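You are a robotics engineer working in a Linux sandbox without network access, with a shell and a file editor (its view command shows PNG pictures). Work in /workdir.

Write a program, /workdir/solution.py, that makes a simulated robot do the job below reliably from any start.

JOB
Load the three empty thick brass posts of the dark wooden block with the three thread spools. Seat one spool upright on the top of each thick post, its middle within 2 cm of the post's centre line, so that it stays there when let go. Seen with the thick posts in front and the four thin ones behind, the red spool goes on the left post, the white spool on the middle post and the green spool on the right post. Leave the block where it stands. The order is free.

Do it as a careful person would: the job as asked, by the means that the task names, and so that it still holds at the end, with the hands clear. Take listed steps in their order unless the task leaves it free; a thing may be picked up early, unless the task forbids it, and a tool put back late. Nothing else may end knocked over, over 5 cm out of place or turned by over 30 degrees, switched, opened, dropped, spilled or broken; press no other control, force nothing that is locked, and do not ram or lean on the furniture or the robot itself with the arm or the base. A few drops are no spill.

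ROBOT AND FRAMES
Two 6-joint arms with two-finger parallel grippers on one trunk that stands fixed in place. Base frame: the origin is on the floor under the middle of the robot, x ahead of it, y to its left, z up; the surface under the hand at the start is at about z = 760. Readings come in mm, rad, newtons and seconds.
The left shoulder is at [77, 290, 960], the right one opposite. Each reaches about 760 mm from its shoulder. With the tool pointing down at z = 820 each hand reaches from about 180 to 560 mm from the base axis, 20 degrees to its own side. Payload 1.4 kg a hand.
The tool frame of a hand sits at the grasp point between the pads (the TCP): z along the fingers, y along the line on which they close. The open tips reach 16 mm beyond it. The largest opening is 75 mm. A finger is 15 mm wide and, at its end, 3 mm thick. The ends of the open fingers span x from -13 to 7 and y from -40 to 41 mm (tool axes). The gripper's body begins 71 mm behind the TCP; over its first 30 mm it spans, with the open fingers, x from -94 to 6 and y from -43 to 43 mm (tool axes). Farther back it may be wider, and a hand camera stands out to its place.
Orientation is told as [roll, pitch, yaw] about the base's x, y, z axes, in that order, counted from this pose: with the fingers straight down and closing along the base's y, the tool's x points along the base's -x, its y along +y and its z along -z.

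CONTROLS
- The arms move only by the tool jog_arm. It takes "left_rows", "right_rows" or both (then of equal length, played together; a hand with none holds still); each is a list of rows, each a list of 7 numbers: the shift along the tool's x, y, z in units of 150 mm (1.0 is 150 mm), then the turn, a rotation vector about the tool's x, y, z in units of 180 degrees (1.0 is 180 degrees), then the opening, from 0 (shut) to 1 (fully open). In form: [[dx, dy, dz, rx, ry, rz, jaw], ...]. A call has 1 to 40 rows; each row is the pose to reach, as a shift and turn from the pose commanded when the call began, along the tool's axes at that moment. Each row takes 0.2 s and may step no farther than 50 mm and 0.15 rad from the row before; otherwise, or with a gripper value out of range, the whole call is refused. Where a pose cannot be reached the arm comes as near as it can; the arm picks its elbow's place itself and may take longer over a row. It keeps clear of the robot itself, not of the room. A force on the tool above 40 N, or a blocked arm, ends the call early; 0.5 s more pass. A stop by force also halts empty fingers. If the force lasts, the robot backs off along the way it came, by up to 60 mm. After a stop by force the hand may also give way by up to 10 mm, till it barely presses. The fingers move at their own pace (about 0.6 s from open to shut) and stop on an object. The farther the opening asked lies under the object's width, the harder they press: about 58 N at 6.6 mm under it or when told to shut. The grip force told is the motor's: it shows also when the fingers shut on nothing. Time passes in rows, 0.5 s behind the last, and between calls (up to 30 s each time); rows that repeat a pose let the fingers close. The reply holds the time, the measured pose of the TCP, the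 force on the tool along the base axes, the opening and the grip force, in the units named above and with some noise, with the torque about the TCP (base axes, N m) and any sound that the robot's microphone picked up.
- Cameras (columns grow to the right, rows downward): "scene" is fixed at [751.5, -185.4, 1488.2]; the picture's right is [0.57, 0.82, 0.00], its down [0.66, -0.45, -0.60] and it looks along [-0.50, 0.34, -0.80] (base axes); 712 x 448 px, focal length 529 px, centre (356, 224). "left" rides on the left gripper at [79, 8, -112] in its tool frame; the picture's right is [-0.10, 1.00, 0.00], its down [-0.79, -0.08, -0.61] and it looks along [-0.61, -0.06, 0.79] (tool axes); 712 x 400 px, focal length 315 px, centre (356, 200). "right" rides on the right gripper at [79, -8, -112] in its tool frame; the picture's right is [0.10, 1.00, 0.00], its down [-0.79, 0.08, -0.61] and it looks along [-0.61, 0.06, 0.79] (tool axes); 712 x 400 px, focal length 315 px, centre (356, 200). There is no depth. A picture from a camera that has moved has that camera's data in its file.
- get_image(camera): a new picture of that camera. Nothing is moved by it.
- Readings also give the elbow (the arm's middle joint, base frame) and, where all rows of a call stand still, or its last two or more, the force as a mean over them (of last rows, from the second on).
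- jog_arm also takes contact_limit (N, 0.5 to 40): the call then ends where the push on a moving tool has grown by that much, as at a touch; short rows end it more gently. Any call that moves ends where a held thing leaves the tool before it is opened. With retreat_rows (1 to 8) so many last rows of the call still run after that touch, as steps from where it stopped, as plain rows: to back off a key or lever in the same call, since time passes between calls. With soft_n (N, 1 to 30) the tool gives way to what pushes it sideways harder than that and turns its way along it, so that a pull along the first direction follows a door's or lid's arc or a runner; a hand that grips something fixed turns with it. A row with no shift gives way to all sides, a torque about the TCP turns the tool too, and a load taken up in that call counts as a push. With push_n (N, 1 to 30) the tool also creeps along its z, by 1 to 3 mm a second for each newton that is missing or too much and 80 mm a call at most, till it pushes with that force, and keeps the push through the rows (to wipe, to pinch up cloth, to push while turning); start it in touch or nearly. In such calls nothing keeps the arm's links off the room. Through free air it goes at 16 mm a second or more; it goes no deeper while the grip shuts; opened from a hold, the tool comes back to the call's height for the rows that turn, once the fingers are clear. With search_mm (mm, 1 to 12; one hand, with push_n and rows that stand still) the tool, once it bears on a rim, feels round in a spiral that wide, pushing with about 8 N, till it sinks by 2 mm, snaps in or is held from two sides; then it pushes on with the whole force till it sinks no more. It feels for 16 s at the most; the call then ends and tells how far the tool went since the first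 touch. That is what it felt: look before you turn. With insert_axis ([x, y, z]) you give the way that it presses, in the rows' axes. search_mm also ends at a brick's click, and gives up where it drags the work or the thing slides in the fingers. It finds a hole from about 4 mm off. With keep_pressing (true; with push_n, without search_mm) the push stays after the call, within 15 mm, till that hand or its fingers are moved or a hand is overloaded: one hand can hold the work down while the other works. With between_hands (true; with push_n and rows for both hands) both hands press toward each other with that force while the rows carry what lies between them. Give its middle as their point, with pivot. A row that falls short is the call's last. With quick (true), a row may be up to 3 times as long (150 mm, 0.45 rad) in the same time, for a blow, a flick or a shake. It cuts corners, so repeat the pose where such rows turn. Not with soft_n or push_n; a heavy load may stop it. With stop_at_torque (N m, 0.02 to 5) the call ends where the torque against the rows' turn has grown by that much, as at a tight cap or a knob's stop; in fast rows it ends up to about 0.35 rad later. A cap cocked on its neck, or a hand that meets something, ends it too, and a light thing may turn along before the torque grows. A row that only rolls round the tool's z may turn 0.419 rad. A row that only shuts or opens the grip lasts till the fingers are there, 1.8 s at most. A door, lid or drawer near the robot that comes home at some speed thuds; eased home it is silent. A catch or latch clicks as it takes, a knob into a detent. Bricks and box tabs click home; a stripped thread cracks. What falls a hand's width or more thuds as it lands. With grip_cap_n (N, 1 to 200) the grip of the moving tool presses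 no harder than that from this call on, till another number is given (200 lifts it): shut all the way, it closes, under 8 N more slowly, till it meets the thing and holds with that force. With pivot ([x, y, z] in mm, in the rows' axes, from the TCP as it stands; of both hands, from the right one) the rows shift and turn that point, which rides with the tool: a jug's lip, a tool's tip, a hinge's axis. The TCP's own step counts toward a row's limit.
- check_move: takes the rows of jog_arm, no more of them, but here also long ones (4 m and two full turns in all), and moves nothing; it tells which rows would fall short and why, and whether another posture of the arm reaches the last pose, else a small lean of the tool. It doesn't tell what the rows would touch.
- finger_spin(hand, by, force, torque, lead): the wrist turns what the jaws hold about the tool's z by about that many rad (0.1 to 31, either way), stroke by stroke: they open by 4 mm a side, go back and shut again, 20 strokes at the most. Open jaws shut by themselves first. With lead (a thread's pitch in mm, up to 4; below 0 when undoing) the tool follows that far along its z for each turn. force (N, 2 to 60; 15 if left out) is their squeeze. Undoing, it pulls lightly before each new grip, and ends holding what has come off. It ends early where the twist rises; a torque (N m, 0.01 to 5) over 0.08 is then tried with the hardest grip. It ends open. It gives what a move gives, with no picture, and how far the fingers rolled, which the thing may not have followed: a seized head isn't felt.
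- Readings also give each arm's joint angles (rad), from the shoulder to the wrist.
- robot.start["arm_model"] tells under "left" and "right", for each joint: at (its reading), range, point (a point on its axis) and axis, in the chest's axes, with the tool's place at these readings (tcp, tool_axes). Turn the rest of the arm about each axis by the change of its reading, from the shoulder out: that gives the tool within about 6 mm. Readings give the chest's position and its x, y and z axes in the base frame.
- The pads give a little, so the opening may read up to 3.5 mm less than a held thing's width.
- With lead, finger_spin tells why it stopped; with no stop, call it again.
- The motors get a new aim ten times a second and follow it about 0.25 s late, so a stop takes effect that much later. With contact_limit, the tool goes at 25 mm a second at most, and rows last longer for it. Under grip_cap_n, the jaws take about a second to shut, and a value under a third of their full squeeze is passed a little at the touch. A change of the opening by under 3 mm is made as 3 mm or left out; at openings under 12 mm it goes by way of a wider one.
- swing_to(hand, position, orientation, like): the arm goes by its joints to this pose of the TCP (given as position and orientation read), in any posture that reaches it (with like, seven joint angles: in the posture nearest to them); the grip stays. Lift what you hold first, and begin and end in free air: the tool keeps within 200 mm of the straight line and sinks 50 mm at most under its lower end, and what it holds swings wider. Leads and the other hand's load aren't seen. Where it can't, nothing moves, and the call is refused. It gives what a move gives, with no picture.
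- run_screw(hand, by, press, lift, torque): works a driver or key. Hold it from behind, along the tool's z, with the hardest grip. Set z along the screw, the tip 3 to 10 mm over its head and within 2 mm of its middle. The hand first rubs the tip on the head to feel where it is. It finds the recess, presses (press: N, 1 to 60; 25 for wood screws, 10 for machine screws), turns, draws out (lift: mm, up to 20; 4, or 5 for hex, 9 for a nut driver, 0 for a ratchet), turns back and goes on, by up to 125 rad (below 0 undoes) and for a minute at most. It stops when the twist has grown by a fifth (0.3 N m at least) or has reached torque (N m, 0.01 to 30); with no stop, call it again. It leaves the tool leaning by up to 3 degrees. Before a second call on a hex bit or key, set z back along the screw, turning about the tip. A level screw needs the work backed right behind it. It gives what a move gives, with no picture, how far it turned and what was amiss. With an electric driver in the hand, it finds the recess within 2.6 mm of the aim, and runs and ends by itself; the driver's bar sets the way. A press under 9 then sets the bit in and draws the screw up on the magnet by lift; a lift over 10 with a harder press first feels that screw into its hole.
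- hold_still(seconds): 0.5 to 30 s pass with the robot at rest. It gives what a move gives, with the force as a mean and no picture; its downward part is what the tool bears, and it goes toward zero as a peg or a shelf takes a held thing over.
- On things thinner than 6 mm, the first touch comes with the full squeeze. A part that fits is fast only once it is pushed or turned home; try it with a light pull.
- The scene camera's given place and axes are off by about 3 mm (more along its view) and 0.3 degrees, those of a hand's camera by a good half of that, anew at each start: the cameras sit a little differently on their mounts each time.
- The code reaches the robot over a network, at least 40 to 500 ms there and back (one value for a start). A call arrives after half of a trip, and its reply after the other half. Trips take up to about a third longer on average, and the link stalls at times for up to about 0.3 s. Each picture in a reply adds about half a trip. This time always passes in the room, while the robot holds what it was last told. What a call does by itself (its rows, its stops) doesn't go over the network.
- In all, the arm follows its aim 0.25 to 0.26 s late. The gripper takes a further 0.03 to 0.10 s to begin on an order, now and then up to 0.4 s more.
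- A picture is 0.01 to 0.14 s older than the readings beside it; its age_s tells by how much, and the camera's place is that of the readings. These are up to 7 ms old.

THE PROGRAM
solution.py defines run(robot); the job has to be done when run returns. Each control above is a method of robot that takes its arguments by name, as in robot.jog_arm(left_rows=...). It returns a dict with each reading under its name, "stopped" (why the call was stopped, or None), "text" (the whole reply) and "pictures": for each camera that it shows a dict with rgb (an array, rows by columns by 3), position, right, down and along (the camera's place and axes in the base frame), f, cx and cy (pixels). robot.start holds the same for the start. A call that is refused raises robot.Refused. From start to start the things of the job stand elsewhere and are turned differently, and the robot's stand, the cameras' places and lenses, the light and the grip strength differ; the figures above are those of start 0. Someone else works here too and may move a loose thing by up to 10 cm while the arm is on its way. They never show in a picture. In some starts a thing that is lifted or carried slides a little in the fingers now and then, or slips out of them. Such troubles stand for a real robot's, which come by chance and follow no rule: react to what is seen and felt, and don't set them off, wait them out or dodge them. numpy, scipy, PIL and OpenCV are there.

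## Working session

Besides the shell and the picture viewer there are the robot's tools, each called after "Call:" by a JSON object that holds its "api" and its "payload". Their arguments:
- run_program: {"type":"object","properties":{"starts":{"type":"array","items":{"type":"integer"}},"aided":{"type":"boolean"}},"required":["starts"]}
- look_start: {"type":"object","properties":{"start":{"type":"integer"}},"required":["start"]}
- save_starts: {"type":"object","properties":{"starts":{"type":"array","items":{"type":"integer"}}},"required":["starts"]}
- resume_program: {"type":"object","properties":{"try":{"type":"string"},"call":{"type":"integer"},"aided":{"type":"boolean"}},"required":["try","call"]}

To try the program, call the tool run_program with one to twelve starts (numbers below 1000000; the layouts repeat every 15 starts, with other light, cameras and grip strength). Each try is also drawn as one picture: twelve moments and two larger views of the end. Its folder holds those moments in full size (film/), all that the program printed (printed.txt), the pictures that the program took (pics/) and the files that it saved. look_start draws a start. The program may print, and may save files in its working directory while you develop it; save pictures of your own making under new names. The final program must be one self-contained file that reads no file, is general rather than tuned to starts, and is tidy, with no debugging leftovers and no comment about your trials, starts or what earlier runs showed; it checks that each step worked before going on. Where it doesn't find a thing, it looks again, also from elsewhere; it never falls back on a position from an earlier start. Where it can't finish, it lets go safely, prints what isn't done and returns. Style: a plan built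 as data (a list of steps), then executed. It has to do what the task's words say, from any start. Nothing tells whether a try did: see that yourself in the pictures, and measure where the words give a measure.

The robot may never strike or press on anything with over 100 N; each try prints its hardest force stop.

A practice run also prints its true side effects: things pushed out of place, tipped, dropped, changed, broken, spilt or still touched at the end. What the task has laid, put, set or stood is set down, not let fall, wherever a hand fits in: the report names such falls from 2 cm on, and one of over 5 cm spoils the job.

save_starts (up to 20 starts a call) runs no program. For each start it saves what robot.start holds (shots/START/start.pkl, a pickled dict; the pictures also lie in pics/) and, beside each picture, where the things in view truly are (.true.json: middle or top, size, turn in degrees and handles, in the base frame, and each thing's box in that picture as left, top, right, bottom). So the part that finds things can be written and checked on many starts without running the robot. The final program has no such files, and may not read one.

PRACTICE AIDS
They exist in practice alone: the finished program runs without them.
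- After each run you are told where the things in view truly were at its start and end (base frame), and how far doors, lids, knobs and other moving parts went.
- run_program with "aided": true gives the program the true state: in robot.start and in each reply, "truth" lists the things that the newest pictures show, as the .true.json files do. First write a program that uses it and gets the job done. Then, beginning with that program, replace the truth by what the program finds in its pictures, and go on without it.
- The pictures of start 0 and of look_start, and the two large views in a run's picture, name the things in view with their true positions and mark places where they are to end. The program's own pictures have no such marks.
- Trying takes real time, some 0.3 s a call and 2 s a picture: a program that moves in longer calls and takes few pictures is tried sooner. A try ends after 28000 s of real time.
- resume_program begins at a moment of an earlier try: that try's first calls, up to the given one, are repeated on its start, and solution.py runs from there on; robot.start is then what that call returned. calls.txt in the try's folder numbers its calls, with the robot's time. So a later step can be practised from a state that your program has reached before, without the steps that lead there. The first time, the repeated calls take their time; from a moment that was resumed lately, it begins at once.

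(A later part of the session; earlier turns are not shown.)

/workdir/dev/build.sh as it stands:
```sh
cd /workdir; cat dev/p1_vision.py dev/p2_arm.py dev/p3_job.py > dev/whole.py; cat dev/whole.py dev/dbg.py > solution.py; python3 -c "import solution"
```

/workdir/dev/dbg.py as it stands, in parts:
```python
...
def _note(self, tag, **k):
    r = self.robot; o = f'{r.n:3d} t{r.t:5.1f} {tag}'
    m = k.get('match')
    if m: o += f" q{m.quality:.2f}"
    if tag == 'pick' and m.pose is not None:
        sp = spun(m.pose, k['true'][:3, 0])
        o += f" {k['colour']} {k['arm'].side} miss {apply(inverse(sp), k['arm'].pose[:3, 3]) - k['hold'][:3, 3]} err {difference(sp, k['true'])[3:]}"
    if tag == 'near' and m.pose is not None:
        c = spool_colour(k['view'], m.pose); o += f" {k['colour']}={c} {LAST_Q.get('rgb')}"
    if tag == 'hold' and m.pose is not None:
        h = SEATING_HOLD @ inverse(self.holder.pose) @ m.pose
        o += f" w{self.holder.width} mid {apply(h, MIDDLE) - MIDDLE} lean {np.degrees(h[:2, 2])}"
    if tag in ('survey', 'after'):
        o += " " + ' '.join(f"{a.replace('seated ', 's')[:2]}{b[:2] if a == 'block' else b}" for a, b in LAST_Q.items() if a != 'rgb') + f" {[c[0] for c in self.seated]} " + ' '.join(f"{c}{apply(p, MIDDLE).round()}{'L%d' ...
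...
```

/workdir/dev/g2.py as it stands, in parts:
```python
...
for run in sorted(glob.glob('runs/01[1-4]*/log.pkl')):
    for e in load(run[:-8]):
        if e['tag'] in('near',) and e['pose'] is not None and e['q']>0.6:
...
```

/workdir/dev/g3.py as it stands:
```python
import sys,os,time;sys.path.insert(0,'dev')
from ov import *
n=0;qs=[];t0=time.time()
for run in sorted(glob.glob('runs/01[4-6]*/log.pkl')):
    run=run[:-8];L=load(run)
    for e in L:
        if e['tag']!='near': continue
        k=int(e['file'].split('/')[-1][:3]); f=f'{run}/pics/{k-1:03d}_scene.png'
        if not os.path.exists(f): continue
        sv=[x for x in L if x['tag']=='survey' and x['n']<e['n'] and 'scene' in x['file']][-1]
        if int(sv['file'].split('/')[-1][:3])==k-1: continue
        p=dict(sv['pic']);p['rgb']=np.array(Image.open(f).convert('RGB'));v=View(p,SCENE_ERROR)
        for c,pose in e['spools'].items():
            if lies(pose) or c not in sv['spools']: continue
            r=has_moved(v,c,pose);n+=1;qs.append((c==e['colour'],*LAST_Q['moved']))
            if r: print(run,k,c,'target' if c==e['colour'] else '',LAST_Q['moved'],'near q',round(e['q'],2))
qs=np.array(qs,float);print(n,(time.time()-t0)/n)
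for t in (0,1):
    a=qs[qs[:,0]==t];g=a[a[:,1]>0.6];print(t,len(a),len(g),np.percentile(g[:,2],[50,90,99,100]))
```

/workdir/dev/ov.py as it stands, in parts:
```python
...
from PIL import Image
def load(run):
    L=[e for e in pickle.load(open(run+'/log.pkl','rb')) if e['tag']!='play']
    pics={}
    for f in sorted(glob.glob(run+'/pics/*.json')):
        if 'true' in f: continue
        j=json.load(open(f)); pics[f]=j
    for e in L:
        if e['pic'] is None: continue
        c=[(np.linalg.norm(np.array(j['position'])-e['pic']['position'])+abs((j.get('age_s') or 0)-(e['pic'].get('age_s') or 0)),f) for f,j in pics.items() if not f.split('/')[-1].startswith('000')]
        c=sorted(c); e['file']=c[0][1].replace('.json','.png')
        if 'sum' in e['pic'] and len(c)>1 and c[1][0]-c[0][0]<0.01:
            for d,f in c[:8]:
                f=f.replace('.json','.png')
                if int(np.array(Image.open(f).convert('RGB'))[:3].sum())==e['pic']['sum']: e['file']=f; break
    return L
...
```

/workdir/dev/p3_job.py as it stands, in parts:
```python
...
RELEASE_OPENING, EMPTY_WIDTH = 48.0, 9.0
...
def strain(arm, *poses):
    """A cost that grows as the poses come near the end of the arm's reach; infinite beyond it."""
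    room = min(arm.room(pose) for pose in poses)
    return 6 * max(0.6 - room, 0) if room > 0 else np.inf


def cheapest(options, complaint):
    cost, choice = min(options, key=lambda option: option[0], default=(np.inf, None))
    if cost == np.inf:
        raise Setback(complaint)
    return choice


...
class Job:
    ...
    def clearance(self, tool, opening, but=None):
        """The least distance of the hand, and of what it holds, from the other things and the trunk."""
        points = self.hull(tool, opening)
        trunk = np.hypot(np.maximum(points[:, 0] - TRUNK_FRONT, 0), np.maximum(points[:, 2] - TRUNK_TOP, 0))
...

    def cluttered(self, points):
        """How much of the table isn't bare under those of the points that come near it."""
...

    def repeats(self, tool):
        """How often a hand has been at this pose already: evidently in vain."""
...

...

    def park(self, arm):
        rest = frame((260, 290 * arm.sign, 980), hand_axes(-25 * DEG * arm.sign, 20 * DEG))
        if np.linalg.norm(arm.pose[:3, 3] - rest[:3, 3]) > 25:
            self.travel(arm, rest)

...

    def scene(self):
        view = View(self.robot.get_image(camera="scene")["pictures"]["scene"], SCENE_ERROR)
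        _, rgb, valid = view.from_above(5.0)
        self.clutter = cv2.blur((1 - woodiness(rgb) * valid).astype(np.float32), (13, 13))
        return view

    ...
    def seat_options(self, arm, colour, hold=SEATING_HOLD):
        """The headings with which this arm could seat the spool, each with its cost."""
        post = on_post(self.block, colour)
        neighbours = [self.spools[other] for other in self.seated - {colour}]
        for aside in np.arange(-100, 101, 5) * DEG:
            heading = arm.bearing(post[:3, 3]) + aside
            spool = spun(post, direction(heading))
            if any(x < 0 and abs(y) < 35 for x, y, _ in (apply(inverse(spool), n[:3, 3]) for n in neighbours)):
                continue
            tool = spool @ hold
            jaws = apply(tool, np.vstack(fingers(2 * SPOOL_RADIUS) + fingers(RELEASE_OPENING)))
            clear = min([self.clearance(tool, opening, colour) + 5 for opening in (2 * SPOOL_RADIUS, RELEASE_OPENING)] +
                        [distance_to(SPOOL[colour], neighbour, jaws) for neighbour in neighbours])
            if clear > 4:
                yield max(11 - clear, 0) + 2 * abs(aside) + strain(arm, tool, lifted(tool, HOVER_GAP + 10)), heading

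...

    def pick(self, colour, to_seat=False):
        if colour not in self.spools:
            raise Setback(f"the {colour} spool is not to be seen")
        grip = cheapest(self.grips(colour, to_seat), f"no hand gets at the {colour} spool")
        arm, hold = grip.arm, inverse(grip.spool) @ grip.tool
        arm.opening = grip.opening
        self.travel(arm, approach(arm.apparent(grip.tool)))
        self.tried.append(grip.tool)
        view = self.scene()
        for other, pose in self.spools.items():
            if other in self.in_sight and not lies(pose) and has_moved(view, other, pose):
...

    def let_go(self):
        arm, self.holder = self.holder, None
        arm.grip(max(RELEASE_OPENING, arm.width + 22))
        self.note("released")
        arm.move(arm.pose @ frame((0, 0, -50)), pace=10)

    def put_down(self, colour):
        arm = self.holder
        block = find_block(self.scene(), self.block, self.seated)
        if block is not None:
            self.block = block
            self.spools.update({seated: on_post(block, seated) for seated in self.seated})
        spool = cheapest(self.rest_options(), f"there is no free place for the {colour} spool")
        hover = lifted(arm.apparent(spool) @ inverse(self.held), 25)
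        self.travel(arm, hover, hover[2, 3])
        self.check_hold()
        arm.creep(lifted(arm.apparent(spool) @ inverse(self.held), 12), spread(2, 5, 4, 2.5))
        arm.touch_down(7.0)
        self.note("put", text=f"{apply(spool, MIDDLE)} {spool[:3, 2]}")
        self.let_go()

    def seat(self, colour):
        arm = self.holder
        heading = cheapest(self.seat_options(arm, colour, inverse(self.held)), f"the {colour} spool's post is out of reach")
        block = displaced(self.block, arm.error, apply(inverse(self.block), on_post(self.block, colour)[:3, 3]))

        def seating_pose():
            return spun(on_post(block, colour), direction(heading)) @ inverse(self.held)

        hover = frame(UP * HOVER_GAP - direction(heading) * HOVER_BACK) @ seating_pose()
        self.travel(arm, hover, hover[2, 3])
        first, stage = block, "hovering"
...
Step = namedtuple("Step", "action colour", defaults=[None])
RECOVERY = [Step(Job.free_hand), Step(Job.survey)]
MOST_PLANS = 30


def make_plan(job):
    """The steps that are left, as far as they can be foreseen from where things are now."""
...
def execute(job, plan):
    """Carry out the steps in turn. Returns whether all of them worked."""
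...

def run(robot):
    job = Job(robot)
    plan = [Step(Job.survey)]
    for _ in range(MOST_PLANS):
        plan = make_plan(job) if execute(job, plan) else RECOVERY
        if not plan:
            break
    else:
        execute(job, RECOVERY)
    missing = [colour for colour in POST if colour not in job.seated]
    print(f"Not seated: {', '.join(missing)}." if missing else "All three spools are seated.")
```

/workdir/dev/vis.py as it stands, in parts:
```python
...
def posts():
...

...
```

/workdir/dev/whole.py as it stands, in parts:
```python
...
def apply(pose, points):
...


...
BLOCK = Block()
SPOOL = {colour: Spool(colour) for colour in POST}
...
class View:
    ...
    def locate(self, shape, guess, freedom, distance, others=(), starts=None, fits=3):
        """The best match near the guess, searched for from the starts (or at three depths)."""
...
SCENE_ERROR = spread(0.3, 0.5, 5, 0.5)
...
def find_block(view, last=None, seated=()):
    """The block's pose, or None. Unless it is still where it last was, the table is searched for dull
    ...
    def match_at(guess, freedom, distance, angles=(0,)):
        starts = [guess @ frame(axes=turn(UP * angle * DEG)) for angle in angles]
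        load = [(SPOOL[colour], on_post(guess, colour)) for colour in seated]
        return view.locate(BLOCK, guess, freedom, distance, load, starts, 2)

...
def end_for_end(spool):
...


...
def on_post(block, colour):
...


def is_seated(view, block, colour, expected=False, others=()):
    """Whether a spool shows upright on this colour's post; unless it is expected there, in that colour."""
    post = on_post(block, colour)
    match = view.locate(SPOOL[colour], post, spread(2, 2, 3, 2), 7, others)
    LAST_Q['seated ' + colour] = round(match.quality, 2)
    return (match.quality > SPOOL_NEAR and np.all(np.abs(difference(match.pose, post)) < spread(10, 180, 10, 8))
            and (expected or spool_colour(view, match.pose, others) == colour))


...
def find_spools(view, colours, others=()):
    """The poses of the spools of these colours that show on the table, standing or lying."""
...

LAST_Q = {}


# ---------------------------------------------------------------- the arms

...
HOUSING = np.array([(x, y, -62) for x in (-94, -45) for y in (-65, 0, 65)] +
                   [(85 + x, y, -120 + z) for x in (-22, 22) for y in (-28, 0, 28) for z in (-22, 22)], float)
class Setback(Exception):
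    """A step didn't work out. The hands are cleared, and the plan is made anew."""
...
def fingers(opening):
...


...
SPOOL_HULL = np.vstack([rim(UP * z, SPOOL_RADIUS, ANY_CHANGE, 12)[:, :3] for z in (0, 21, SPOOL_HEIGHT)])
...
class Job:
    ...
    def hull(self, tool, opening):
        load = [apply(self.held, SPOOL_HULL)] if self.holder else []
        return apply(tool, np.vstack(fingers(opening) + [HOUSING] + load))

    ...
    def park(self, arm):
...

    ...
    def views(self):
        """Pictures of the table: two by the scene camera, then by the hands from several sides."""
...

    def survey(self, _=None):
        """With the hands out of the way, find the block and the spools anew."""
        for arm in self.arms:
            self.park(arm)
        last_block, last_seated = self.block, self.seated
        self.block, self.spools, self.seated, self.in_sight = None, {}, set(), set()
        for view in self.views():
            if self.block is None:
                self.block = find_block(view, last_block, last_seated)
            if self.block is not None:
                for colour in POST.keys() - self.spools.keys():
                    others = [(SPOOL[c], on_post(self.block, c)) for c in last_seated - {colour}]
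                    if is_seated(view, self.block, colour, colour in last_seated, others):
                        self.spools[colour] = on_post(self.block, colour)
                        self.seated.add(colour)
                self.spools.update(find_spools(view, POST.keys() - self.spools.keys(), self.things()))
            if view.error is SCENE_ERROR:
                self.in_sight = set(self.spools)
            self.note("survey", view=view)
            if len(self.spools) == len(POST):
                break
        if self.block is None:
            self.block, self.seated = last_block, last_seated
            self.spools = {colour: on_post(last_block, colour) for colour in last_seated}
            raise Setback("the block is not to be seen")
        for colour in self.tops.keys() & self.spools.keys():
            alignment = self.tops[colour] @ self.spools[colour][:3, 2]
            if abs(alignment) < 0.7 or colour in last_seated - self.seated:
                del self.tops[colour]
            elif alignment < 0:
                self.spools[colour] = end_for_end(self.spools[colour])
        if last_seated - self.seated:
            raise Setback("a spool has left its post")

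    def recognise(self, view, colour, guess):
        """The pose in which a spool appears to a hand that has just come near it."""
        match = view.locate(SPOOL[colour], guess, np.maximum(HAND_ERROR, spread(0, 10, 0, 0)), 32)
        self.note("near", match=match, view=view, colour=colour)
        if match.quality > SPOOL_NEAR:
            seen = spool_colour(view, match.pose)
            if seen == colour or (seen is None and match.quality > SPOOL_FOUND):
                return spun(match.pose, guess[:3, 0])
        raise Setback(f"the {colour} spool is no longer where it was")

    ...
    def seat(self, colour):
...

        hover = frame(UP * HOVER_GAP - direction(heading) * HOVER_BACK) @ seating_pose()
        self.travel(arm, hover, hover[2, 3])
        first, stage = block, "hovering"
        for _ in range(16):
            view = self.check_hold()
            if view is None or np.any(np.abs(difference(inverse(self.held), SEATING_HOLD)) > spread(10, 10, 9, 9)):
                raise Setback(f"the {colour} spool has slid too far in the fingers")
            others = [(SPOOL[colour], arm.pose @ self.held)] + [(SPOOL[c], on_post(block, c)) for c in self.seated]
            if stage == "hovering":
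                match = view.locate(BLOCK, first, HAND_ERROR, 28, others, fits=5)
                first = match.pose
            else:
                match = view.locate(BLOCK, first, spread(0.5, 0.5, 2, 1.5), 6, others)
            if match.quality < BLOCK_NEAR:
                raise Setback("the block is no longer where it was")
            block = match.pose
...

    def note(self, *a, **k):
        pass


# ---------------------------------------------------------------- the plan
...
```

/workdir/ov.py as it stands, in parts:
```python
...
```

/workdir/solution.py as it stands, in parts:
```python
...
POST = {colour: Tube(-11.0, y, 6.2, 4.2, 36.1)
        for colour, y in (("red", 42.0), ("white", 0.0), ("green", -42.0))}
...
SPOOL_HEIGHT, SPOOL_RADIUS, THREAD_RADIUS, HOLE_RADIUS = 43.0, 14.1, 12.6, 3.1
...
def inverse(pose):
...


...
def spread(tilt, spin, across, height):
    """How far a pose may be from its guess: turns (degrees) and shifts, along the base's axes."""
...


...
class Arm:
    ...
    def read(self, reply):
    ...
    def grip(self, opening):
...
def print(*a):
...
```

Call:
{"api": "resume_program", "payload": {"try": "016_start3", "call": 80, "aided": true}}

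```text
start 3: the program ran to its end; ended at 2233 s after 806 calls; force stops 0; side effects: thread spool tipped; thread spool was dropped, not set down; picture: runs/018_start3/film.png
truly, at the start (base frame, mm): thread spool middle [359.0, 121.0, 781.0], turned -54.0 degrees; stick pin stand middle [452.0, -38.0, 780.0], turned -90.0 degrees; thread spool middle [363.0, 63.0, 781.0], turned 35.0 degrees; thread spool middle [358.0, -69.0, 781.0], turned -37.0 degrees; glass bead middle [462.0, -183.0, 768.0], turned -90.0 degrees; glass bead middle [464.0, -170.0, 770.0], turned 11.0 degrees; glass bead middle [463.0, -152.0, 768.0], turned -90.0 degrees; glass bead middle [473.0, -160.0, 770.0], turned 69.0 degrees; glass bead middle [477.0, -202.0, 770.0], turned -55.0 degrees; bead dish middle [475.0, -175.0, 770.0], turned -90.0 degrees; glass bead middle [481.0, -189.0, 768.0], turned -90.0 degrees; glass bead middle [484.0, -167.0, 768.0], turned -90.0 degrees; glass bead middle [481.0, -148.0, 768.0], turned -90.0 degrees; glass bead middle [494.0, -189.0, 770.0], turned 38.0 degrees; glass bead middle [492.0, -154.0, 768.0], turned -90.0 degrees; glass bead middle [497.0, -166.0, 770.0], turned -82.0 degrees
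truly, at the end (base frame, mm): thread spool middle [441.0, 4.0, 817.0], turned -55.0 degrees; stick pin stand middle [452.0, -38.0, 780.0], turned -90.0 degrees; thread spool middle [441.0, -38.0, 817.0], turned 11.0 degrees; thread spool middle [416.0, -61.0, 781.0], turned -147.0 degrees; spray bottle trigger middle [382.0, 508.0, 985.0], turned to -0.0 degrees (shut 0.0, open 20.0); sponge middle [350.0, 400.0, 776.0]; rubber stamp middle [445.0, 171.0, 774.0], turned -87.0 degrees; glass bead middle [462.0, -183.0, 768.0], turned -90.0 degrees; tassel chain middle [461.0, -397.0, 764.0], turned to 0.0 degrees (shut 0.0, open 75.0); glass bead middle [477.0, -202.0, 770.0], turned -55.0 degrees; tassel chain middle [457.0, -406.0, 764.0], turned to 0.0 degrees (shut 0.0, open 75.0); spray bottle middle [400.0, 540.0, 895.0], turned 60.0 degrees; glass bead middle [464.0, -170.0, 770.0], turned 11.0 degrees; card blank middle [488.0, -295.0, 760.0], turned -88.0 degrees; tassel chain middle [459.0, -415.0, 764.0], turned to 0.0 degrees (shut 0.0, open 75.0); tassel chain middle [455.0, -426.0, 764.0], turned to 0.0 degrees (shut 0.0, open 75.0)
truly, parts that move: tassel chain turns from 0 (shut) to 75 (open) degrees: 0 at the start, 0 to 0 on the way, 0 at the end; tassel chain turns from 0 (shut) to 75 (open) degrees: 0 at the start, 0 to 0 on the way, 0 at the end; tassel chain turns from 0 (shut) to 75 (open) degrees: 0 at the start, 0 to 0 on the way, 0 at the end; tassel chain turns from 0 (shut) to 75 (open) degrees: 0 at the start, 0 to 0 on the way, 0 at the end; press crank turns from 0 (shut) to 360 (open) degrees: 0 at the start, 0 to 0 on the way, 0 at the end; press bed slides from 0 (shut) to 165 (open) mm: 0 at the start, 0 to 0 on the way, 0 at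 the end; tassel chain turns from 0 (shut) to 75 (open) degrees: 0 at the start, 0 to 0 on the way, 0 at the end; spray bottle trigger turns from 0 (shut) to 20 (open) degrees: -0 at the start, -0 to -0 on the way, -0 at the end
Setback: the block is not to be seen.
Setback: the block is not to be seen.
Setback: the block is not to be seen.
Setback: the block is not to be seen.
Setback: the block is not to be seen.
Setback: the block is not to be seen.
Setback: the block is not to be seen.
Setback: the block is not to be seen.
Setback: the block is not to be seen.
Setback: the block is not to be seen.
Setback: the block is not to be seen.
Setback: the block is not to be seen.
Setback: the block is not to be seen.
Setback: the block is not to be seen.
Setback: the block is not to be seen.
Setback: the block is not to be seen.
Setback: the block is not to be seen.
Setback: the block is not to be seen.
Setback: the block is not to be seen.
Setback: the block is not to be seen.
Setback: the block is not to be seen.
Setback: the block is not to be seen.
Setback: the block is not to be seen.
Setback: the block is not to be seen.
Setback: the block is not to be seen.
Setback: the block is not to be seen.
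Setback: the block is not to be seen.
Setback: the block is not to be seen.
Setback: the block is not to be seen.
Setback: the block is not to be seen.
Setback: the block is not to be seen.
Not seated: red, white, green.
```

```bash
cd /workdir; python3 - <<'E'
p='/workdir/dev/p3_job.py';s=open(p).read()
old=s[s.index('def run(robot):'):]
new='''def run(robot):
    job = Job(robot)
    plan, failures = [Step(Job.survey)], 0
    for _ in range(MOST_PLANS):
        failures = 0 if execute(job, plan) else failures + 1
        plan = RECOVERY if failures else make_plan(job)
        if not plan or failures == MOST_FAILURES:
            break
    if plan:
        execute(job, RECOVERY)
    missing = [colour for colour in POST if colour not in job.seated]
    print(f"Not seated: {', '.join(missing)}." if missing else "All three spools are seated.")
'''
s=s.replace(old,new).replace("MOST_PLANS = 30\n","MOST_PLANS, MOST_FAILURES = 30, 4     # in all, and in a row\n")
open(p,'w').write(s)
import pickle
e=[e for e in pickle.load(open('runs/016_start3/log.pkl','rb')) if e['tag']=='survey' and e['n']==81][0]
open('dev/preset.py','w').write(f'''
_init = Job.__init__
def _pinit(s, r):
    _init(s, r); s.block = np.array({e['block'].tolist()}); s.seated = {{'red', 'white'}}
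Job.__init__ = _pinit
''')
E
sh dev/build.sh; cat dev/preset.py >> solution.py
```

```text
(no output)
```

Call:
{"api": "resume_program", "payload": {"try": "016_start3", "call": 80, "aided": true}}

```text
start 3: the program ran to its end; ended at 368 s after 76 calls; force stops 0; side effects: thread spool tipped; thread spool was dropped, not set down; picture: runs/019_start3/film.png
truly, at the start (base frame, mm): thread spool middle [359.0, 121.0, 781.0], turned -54.0 degrees; stick pin stand middle [452.0, -38.0, 780.0], turned -90.0 degrees; thread spool middle [363.0, 63.0, 781.0], turned 35.0 degrees; thread spool middle [358.0, -69.0, 781.0], turned -37.0 degrees; glass bead middle [462.0, -183.0, 768.0], turned -90.0 degrees; glass bead middle [464.0, -170.0, 770.0], turned 11.0 degrees; glass bead middle [463.0, -152.0, 768.0], turned -90.0 degrees; glass bead middle [473.0, -160.0, 770.0], turned 69.0 degrees; glass bead middle [477.0, -202.0, 770.0], turned -55.0 degrees; bead dish middle [475.0, -175.0, 770.0], turned -90.0 degrees; glass bead middle [481.0, -189.0, 768.0], turned -90.0 degrees; glass bead middle [484.0, -167.0, 768.0], turned -90.0 degrees; glass bead middle [481.0, -148.0, 768.0], turned -90.0 degrees; glass bead middle [494.0, -189.0, 770.0], turned 38.0 degrees; glass bead middle [492.0, -154.0, 768.0], turned -90.0 degrees; glass bead middle [497.0, -166.0, 770.0], turned -82.0 degrees
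truly, at the end (base frame, mm): thread spool middle [441.0, 4.0, 817.0], turned -55.0 degrees; stick pin stand middle [452.0, -38.0, 780.0], turned -90.0 degrees; thread spool middle [441.0, -38.0, 817.0], turned 11.0 degrees; thread spool middle [416.0, -61.0, 781.0], turned -147.0 degrees; sponge middle [350.0, 400.0, 776.0]; spray bottle trigger middle [382.0, 508.0, 985.0], turned to -0.0 degrees (shut 0.0, open 20.0); rubber stamp middle [445.0, 171.0, 774.0], turned -87.0 degrees; glass bead middle [462.0, -183.0, 768.0], turned -90.0 degrees; tassel chain middle [461.0, -397.0, 764.0], turned to 0.0 degrees (shut 0.0, open 75.0); glass bead middle [477.0, -202.0, 770.0], turned -55.0 degrees; tassel chain middle [457.0, -406.0, 764.0], turned to 0.0 degrees (shut 0.0, open 75.0); spray bottle middle [400.0, 540.0, 895.0], turned 60.0 degrees; glass bead middle [464.0, -170.0, 770.0], turned 11.0 degrees; card blank middle [488.0, -295.0, 760.0], turned -88.0 degrees; tassel chain middle [459.0, -415.0, 764.0], turned to 0.0 degrees (shut 0.0, open 75.0); glass bead middle [481.0, -189.0, 768.0], turned -90.0 degrees
truly, parts that move: tassel chain turns from 0 (shut) to 75 (open) degrees: 0 at the start, 0 to 0 on the way, 0 at the end; tassel chain turns from 0 (shut) to 75 (open) degrees: 0 at the start, 0 to 0 on the way, 0 at the end; tassel chain turns from 0 (shut) to 75 (open) degrees: 0 at the start, 0 to 0 on the way, 0 at the end; tassel chain turns from 0 (shut) to 75 (open) degrees: 0 at the start, 0 to 0 on the way, 0 at the end; spray bottle trigger turns from 0 (shut) to 20 (open) degrees: -0 at the start, -0 to -0 on the way, -0 at the end
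Setback: the green spool is no longer where it was.
Setback: the green spool is no longer where it was.
Setback: the green spool is no longer where it was.
Setback: the green spool is no longer where it was.
Setback: the green spool is no longer where it was.
Setback: the green spool is no longer where it was.
Setback: the green spool is no longer where it was.
Setback: the green spool is no longer where it was.
Setback: the green spool is no longer where it was.
Setback: the green spool is no longer where it was.
Setback: the green spool is no longer where it was.
Setback: the green spool is no longer where it was.
Setback: the green spool is no longer where it was.
Setback: the green spool is no longer where it was.
Not seated: green.
```

```bash
cd /workdir; head -14 runs/019_start3/notes.txt | cut -c1-200; ls runs/019_start3/pics | grep png | head -12 | tr '\n' ' '; python3 dev/ov.py runs/019_start3 pics/m.png $(grep " near " runs/019_start3/notes.txt | head -2 | awk '{print $1}')
```

```text
  1 t  0.0 survey la0.68 sr0.86 sg0.3 sw0.89 gr0.85 ['r', 'w'] green[418. -64. 781.]L117 block [454.1 -41.7 760.2] T[416.0, -61.0, 781.0]t69
  3 t118.8 near q0.64 green=green [0.4, 0.65, 0.42]
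  3 t118.8 inspect 0.26 [ 0.4 -0.8  0.4] T[416.0, -61.0, 781.0]t69
  5 t123.5 survey ho0.26 la0.68 sr0.85 sg0.3 sw0.89 gr0.84 ['r', 'w'] green[418. -64. 781.]L117 block [454.1 -41.7 760.3] T[416.0, -61.0, 781.0]t69
  8 t133.8 near q0.54 green=white [0.82, 0.86, 0.82]
>>> Setback: the green spool is no longer where it was.
 10 t140.5 survey mo(0.9, np.float64(1.1)) la0.68 sr0.86 sg0.29 sw0.89 gr0.84 ['r', 'w'] green[418. -64. 781.]L117 block [454.2 -41.8 760.3] T[416.0, -61.0, 781.0]t69
 13 t151.3 near q0.50 green=white [0.85, 0.89, 0.87]
>>> Setback: the green spool is no longer where it was.
 15 t157.9 survey mo(0.9, np.float64(1.1)) la0.68 sr0.86 sg0.29 sw0.89 gr0.85 ['r', 'w'] green[418. -64. 781.]L117 block [454.2 -41.8 760.3] T[416.0, -61.0, 781.0]t69
 18 t167.9 near q0.57 green=white [0.74, 0.83, 0.8]
>>> Setback: the green spool is no longer where it was.
 20 t174.6 survey mo(0.9, np.float64(1.1)) la0.69 sr0.86 sg0.29 sw0.89 gr0.84 ['r', 'w'] green[418. -64. 781.]L117 block [454.2 -41.8 760.3] T[416.0, -61.0, 781.0]t69
 23 t185.2 near q0.56 green=white [0.75, 0.84, 0.79]
099_scene.png 102_right.png 104_scene.png 107_scene.png 108_right.png 110_scene.png 113_scene.png 114_right.png 116_scene.png 119_scene.png 120_right.png 122_scene.png 
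```

View /workdir/pics/m.png

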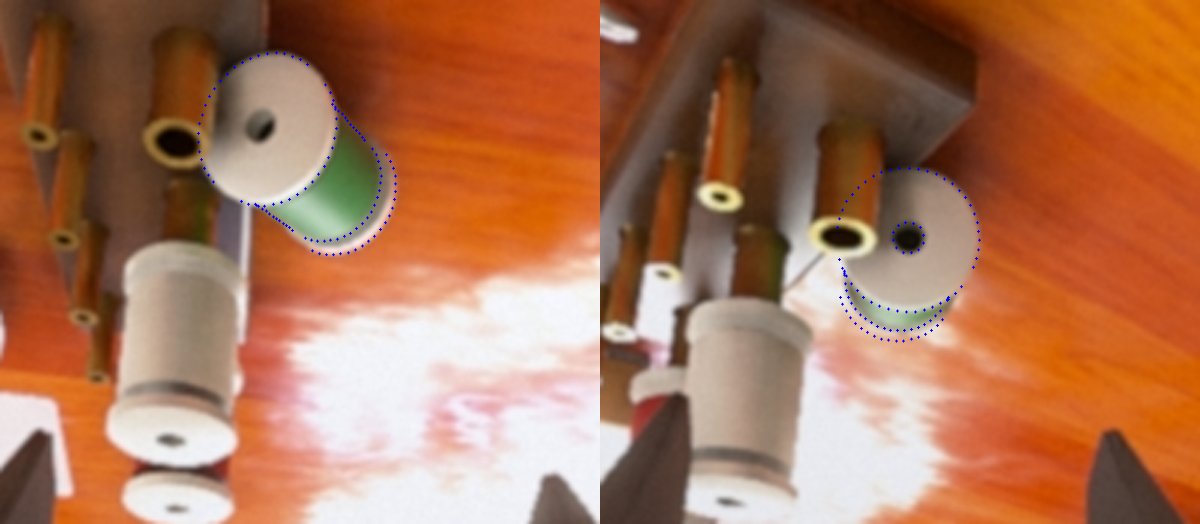

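```bash
cd /workdir; cp dev/p3_job.py dev/p3_v2.bak; python3 - <<'E'
p='/workdir/dev/p3_job.py';s=open(p).read()
old=s[s.index('    def survey('):s.index('    def recognise(')]
new='''    def survey(self, _=None):
        """With the hands out of the way, find the block and the spools anew."""
        for arm in self.arms:
            self.park(arm)
        block, spools, seated = None, {}, set()
        for view in self.views():
            if block is None:
                block = find_block(view, self.block, self.seated)
            if block is not None:
                for colour in POST.keys() - spools.keys():
                    if is_seated(view, block, colour, colour in self.seated, load(block, self.seated - {colour})):
                        spools[colour] = on_post(block, colour)
                        seated.add(colour)
                others = [(BLOCK, block)] + [(SPOOL[colour], pose) for colour, pose in spools.items()]
                spools.update(find_spools(view, POST.keys() - spools.keys(), others))
            if view.error is SCENE_ERROR:
                self.in_sight = set(spools)
            self.note("survey", view=view, state=(block, spools, seated))
            if len(spools) == len(POST):
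                break
        if block is None:
            raise Setback("the block is not to be seen")
        fallen = self.seated - seated
        self.block, self.spools, self.seated = block, spools, seated
        for colour in list(self.tops):
            alignment = self.tops[colour] @ spools[colour][:3, 2] if colour in spools else 0
            if abs(alignment) < 0.7 or colour in fallen:
                del self.tops[colour]
            elif alignment < 0:
                spools[colour] = end_for_end(spools[colour])
        if fallen:
            raise Setback("a spool has left its post")

'''
s=s.replace(old,new)
s=s.replace("[(SPOOL[colour], arm.pose @ self.held)] + [(SPOOL[c], on_post(block, c)) for c in self.seated]","[(SPOOL[colour], arm.pose @ self.held)] + load(block, self.seated)")
s=s.replace('''        load = [apply(self.held, SPOOL_HULL)] if self.holder else []
        return apply(tool, np.vstack(fingers(opening) + [HOUSING] + load))''','''        held = [apply(self.held, SPOOL_HULL)] if self.holder else []
        return apply(tool, np.vstack(fingers(opening) + [HOUSING] + held))''')
open(p,'w').write(s)
p='/workdir/dev/p1_vision.py';s=open(p).read()
s=s.replace('''        load = [(SPOOL[colour], on_post(guess, colour)) for colour in seated]
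        return view.locate(BLOCK, guess, freedom, distance, load, starts, 2)''','''        return view.locate(BLOCK, guess, freedom, distance, load(guess, seated), starts, 2)''')
s=s.replace('''def is_seated(''','''def load(block, colours):
    """The shapes and poses of the spools of these colours on their posts."""
    return [(SPOOL[colour], on_post(block, colour)) for colour in colours]


def is_seated(''')
open(p,'w').write(s)
p='/workdir/dev/dbg.py';s=open(p).read()
s=s.replace('''    m = k.get('match')
''','''    m = k.get('match')
    if 'state' in k:
        import copy; self = copy.copy(self); self.block, self.spools, self.seated = k['state']
''')
open(p,'w').write(s)
E
sed -i 's/^def load(run)/def load_run(run)/; s/L=load(run)/L=load_run(run)/' dev/ov.py; sed -i 's/load(run)/load_run(run)/; s/load(run\[/load_run(run[/; s/load(d\[/load_run(d[/' dev/t_lying.py dev/g2.py dev/g3.py
cat > dev/final.py <<'E'
import re
s=open('/workdir/dev/whole.py').read()
s=s.replace('''
    def note(self, *a, **k):
        pass
''','')
s=s.replace('\n\nLAST_Q = {}\n','\n')
s=''.join(l for l in s.splitlines(True) if 'LAST_Q' not in l and 'self.note(' not in l)
open('/workdir/solution.py','w').write(s)
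for i,l in enumerate(s.splitlines(),1):
    if len(l)>118: print(i,len(l),l)
print(len(s.splitlines()),'lines')
E
sh dev/build.sh; python3 dev/final.py; python3 -m pyflakes solution.py 2>&1 | head
```

```text
971 120                     options.append((strain(arm, tool) + abs(aside) / 2 - 10 * facing + self.repeats(tool), (arm, tool)))
1015 120             clear = min([self.clearance(tool, opening, colour) + 5 for opening in (2 * SPOOL_RADIUS, RELEASE_OPENING)] +
1083 125                 crowding = 2 * max(25 - self.clearance(tool, RELEASE_OPENING), 0) + 20 * self.cluttered(apply(tool, HOUSING))
1117 119         self.holder, self.held_colour, self.held, self.attitude = arm, colour, inverse(arm.pose) @ spool, grip.attitude
1150 124         heading = cheapest(self.seat_options(arm, colour, inverse(self.held)), f"the {colour} spool's post is out of reach")
1183 124             gap, tolerance = (12, spread(2, 4, 1.5, 3)) if stage == "hovering" or off > 5 else (5, spread(1.8, 4, 0.6, 1.8))
1250 lines
python3.13: No module named pyflakes
```

```bash
cd /workdir; python3 - <<'E'
p='/workdir/dev/p3_job.py';s=open(p).read()
def rep(a,b):
    global s
    assert s.count(a)==1,a
    s=s.replace(a,b)
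rep('''                    options.append((strain(arm, tool) + abs(aside) / 2 - 10 * facing + self.repeats(tool), (arm, tool)))
''','''                    cost = strain(arm, tool) + abs(aside) / 2 - 10 * facing + self.repeats(tool)
                    options.append((cost, (arm, tool)))
''')
rep('''            jaws = apply(tool, np.vstack(fingers(2 * SPOOL_RADIUS) + fingers(RELEASE_OPENING)))
            clear = min([self.clearance(tool, opening, colour) + 5 for opening in (2 * SPOOL_RADIUS, RELEASE_OPENING)] +
''','''            openings = 2 * SPOOL_RADIUS, RELEASE_OPENING
            jaws = apply(tool, np.vstack([finger for opening in openings for finger in fingers(opening)]))
            clear = min([self.clearance(tool, opening, colour) + 5 for opening in openings] +
''')
rep('''                crowding = 2 * max(25 - self.clearance(tool, RELEASE_OPENING), 0) + 20 * self.cluttered(apply(tool, HOUSING))
                yield cost + later + crowding + abs(aside) + strain(arm, tool), spool
''','''                crowding = 2 * max(25 - self.clearance(tool, RELEASE_OPENING), 0)
                clutter = 20 * self.cluttered(apply(tool, HOUSING))
                yield cost + later + crowding + clutter + abs(aside) + strain(arm, tool), spool
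''')
rep('''        self.holder, self.held_colour, self.held, self.attitude = arm, colour, inverse(arm.pose) @ spool, grip.attitude
''','''        self.holder, self.held_colour = arm, colour
        self.held, self.attitude = inverse(arm.pose) @ spool, grip.attitude
''')
rep('''        heading = cheapest(self.seat_options(arm, colour, inverse(self.held)), f"the {colour} spool's post is out of reach")
''','''        options = self.seat_options(arm, colour, inverse(self.held))
        heading = cheapest(options, f"the {colour} spool's post is out of reach")
''')
rep('''            gap, tolerance = (12, spread(2, 4, 1.5, 3)) if stage == "hovering" or off > 5 else (5, spread(1.8, 4, 0.6, 1.8))
            stage = "aligning"
''','''            far, stage = stage == "hovering" or off > 5, "aligning"
            gap, tolerance = (12, spread(2, 4, 1.5, 3)) if far else (5, spread(1.8, 4, 0.6, 1.8))
''')
rep('''    def pick(self, colour, to_seat=False):
''','''    def pick(self, colour, to_seat=False):
        """Come near the spool, steer the fingers round it by the hand's camera, grip it and lift it."""
''')
rep('''    def put_down(self, colour):
''','''    def put_down(self, colour):
        """Set the held spool on a free place of the table."""
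''')
rep('''    def seat(self, colour):
''','''    def seat(self, colour):
        """Line the held spool up with its post by the hand's camera, set it down and see that it stays."""
''')
rep('''    def let_go(self):
''','''    def let_go(self):
        """Open the fingers and draw them back along their length."""
''')
rep('''    def park(self, arm):
''','''    def park(self, arm):
        """Take a hand away from the table and out of the scene camera's view of it."""
''')
rep('''    def scene(self):
''','''    def scene(self):
        """A new picture by the scene camera, which also renews the map of the clutter."""
''')
open(p,'w').write(s)
E
sh dev/build.sh; python3 dev/final.py; python3 - <<'E'
import ast,builtins,re
src=open('/workdir/solution.py').read();t=ast.parse(src)
names=[n.id for n in ast.walk(t) if isinstance(n,ast.Name)]+[n.attr for n in ast.walk(t) if isinstance(n,ast.Attribute)]
defs=[n.name for n in ast.walk(t) if isinstance(n,(ast.FunctionDef,ast.ClassDef))]+[x.id for n in t.body if isinstance(n,ast.Assign) for g in n.targets for x in ast.walk(g) if isinstance(x,ast.Name)]
loads={n.id for n in ast.walk(t) if isinstance(n,ast.Name) and isinstance(n.ctx,ast.Load)}|{n.attr for n in ast.walk(t) if isinstance(n,ast.Attribute)}
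print('unused',[d for d in defs if d not in loads])
stores={n.id for n in ast.walk(t) if isinstance(n,ast.Name) and isinstance(n.ctx,ast.Store)}|{a.arg for a in ast.walk(t) if isinstance(a,ast.arg)}|set(defs)|set(dir(builtins))
print('undefined',{n.id for n in ast.walk(t) if isinstance(n,ast.Name) and isinstance(n.ctx,ast.Load)}-stores)
print(re.findall(r'.*(?:truth|open\(|pickle|debug|start \d).*',src))
E
```

```text
1261 lines
unused ['run', '__init__', '__init__', '__init__', '__init__']
undefined {'Rotation', 'namedtuple', 'np', 'setback', 'cv2'}
[]
```

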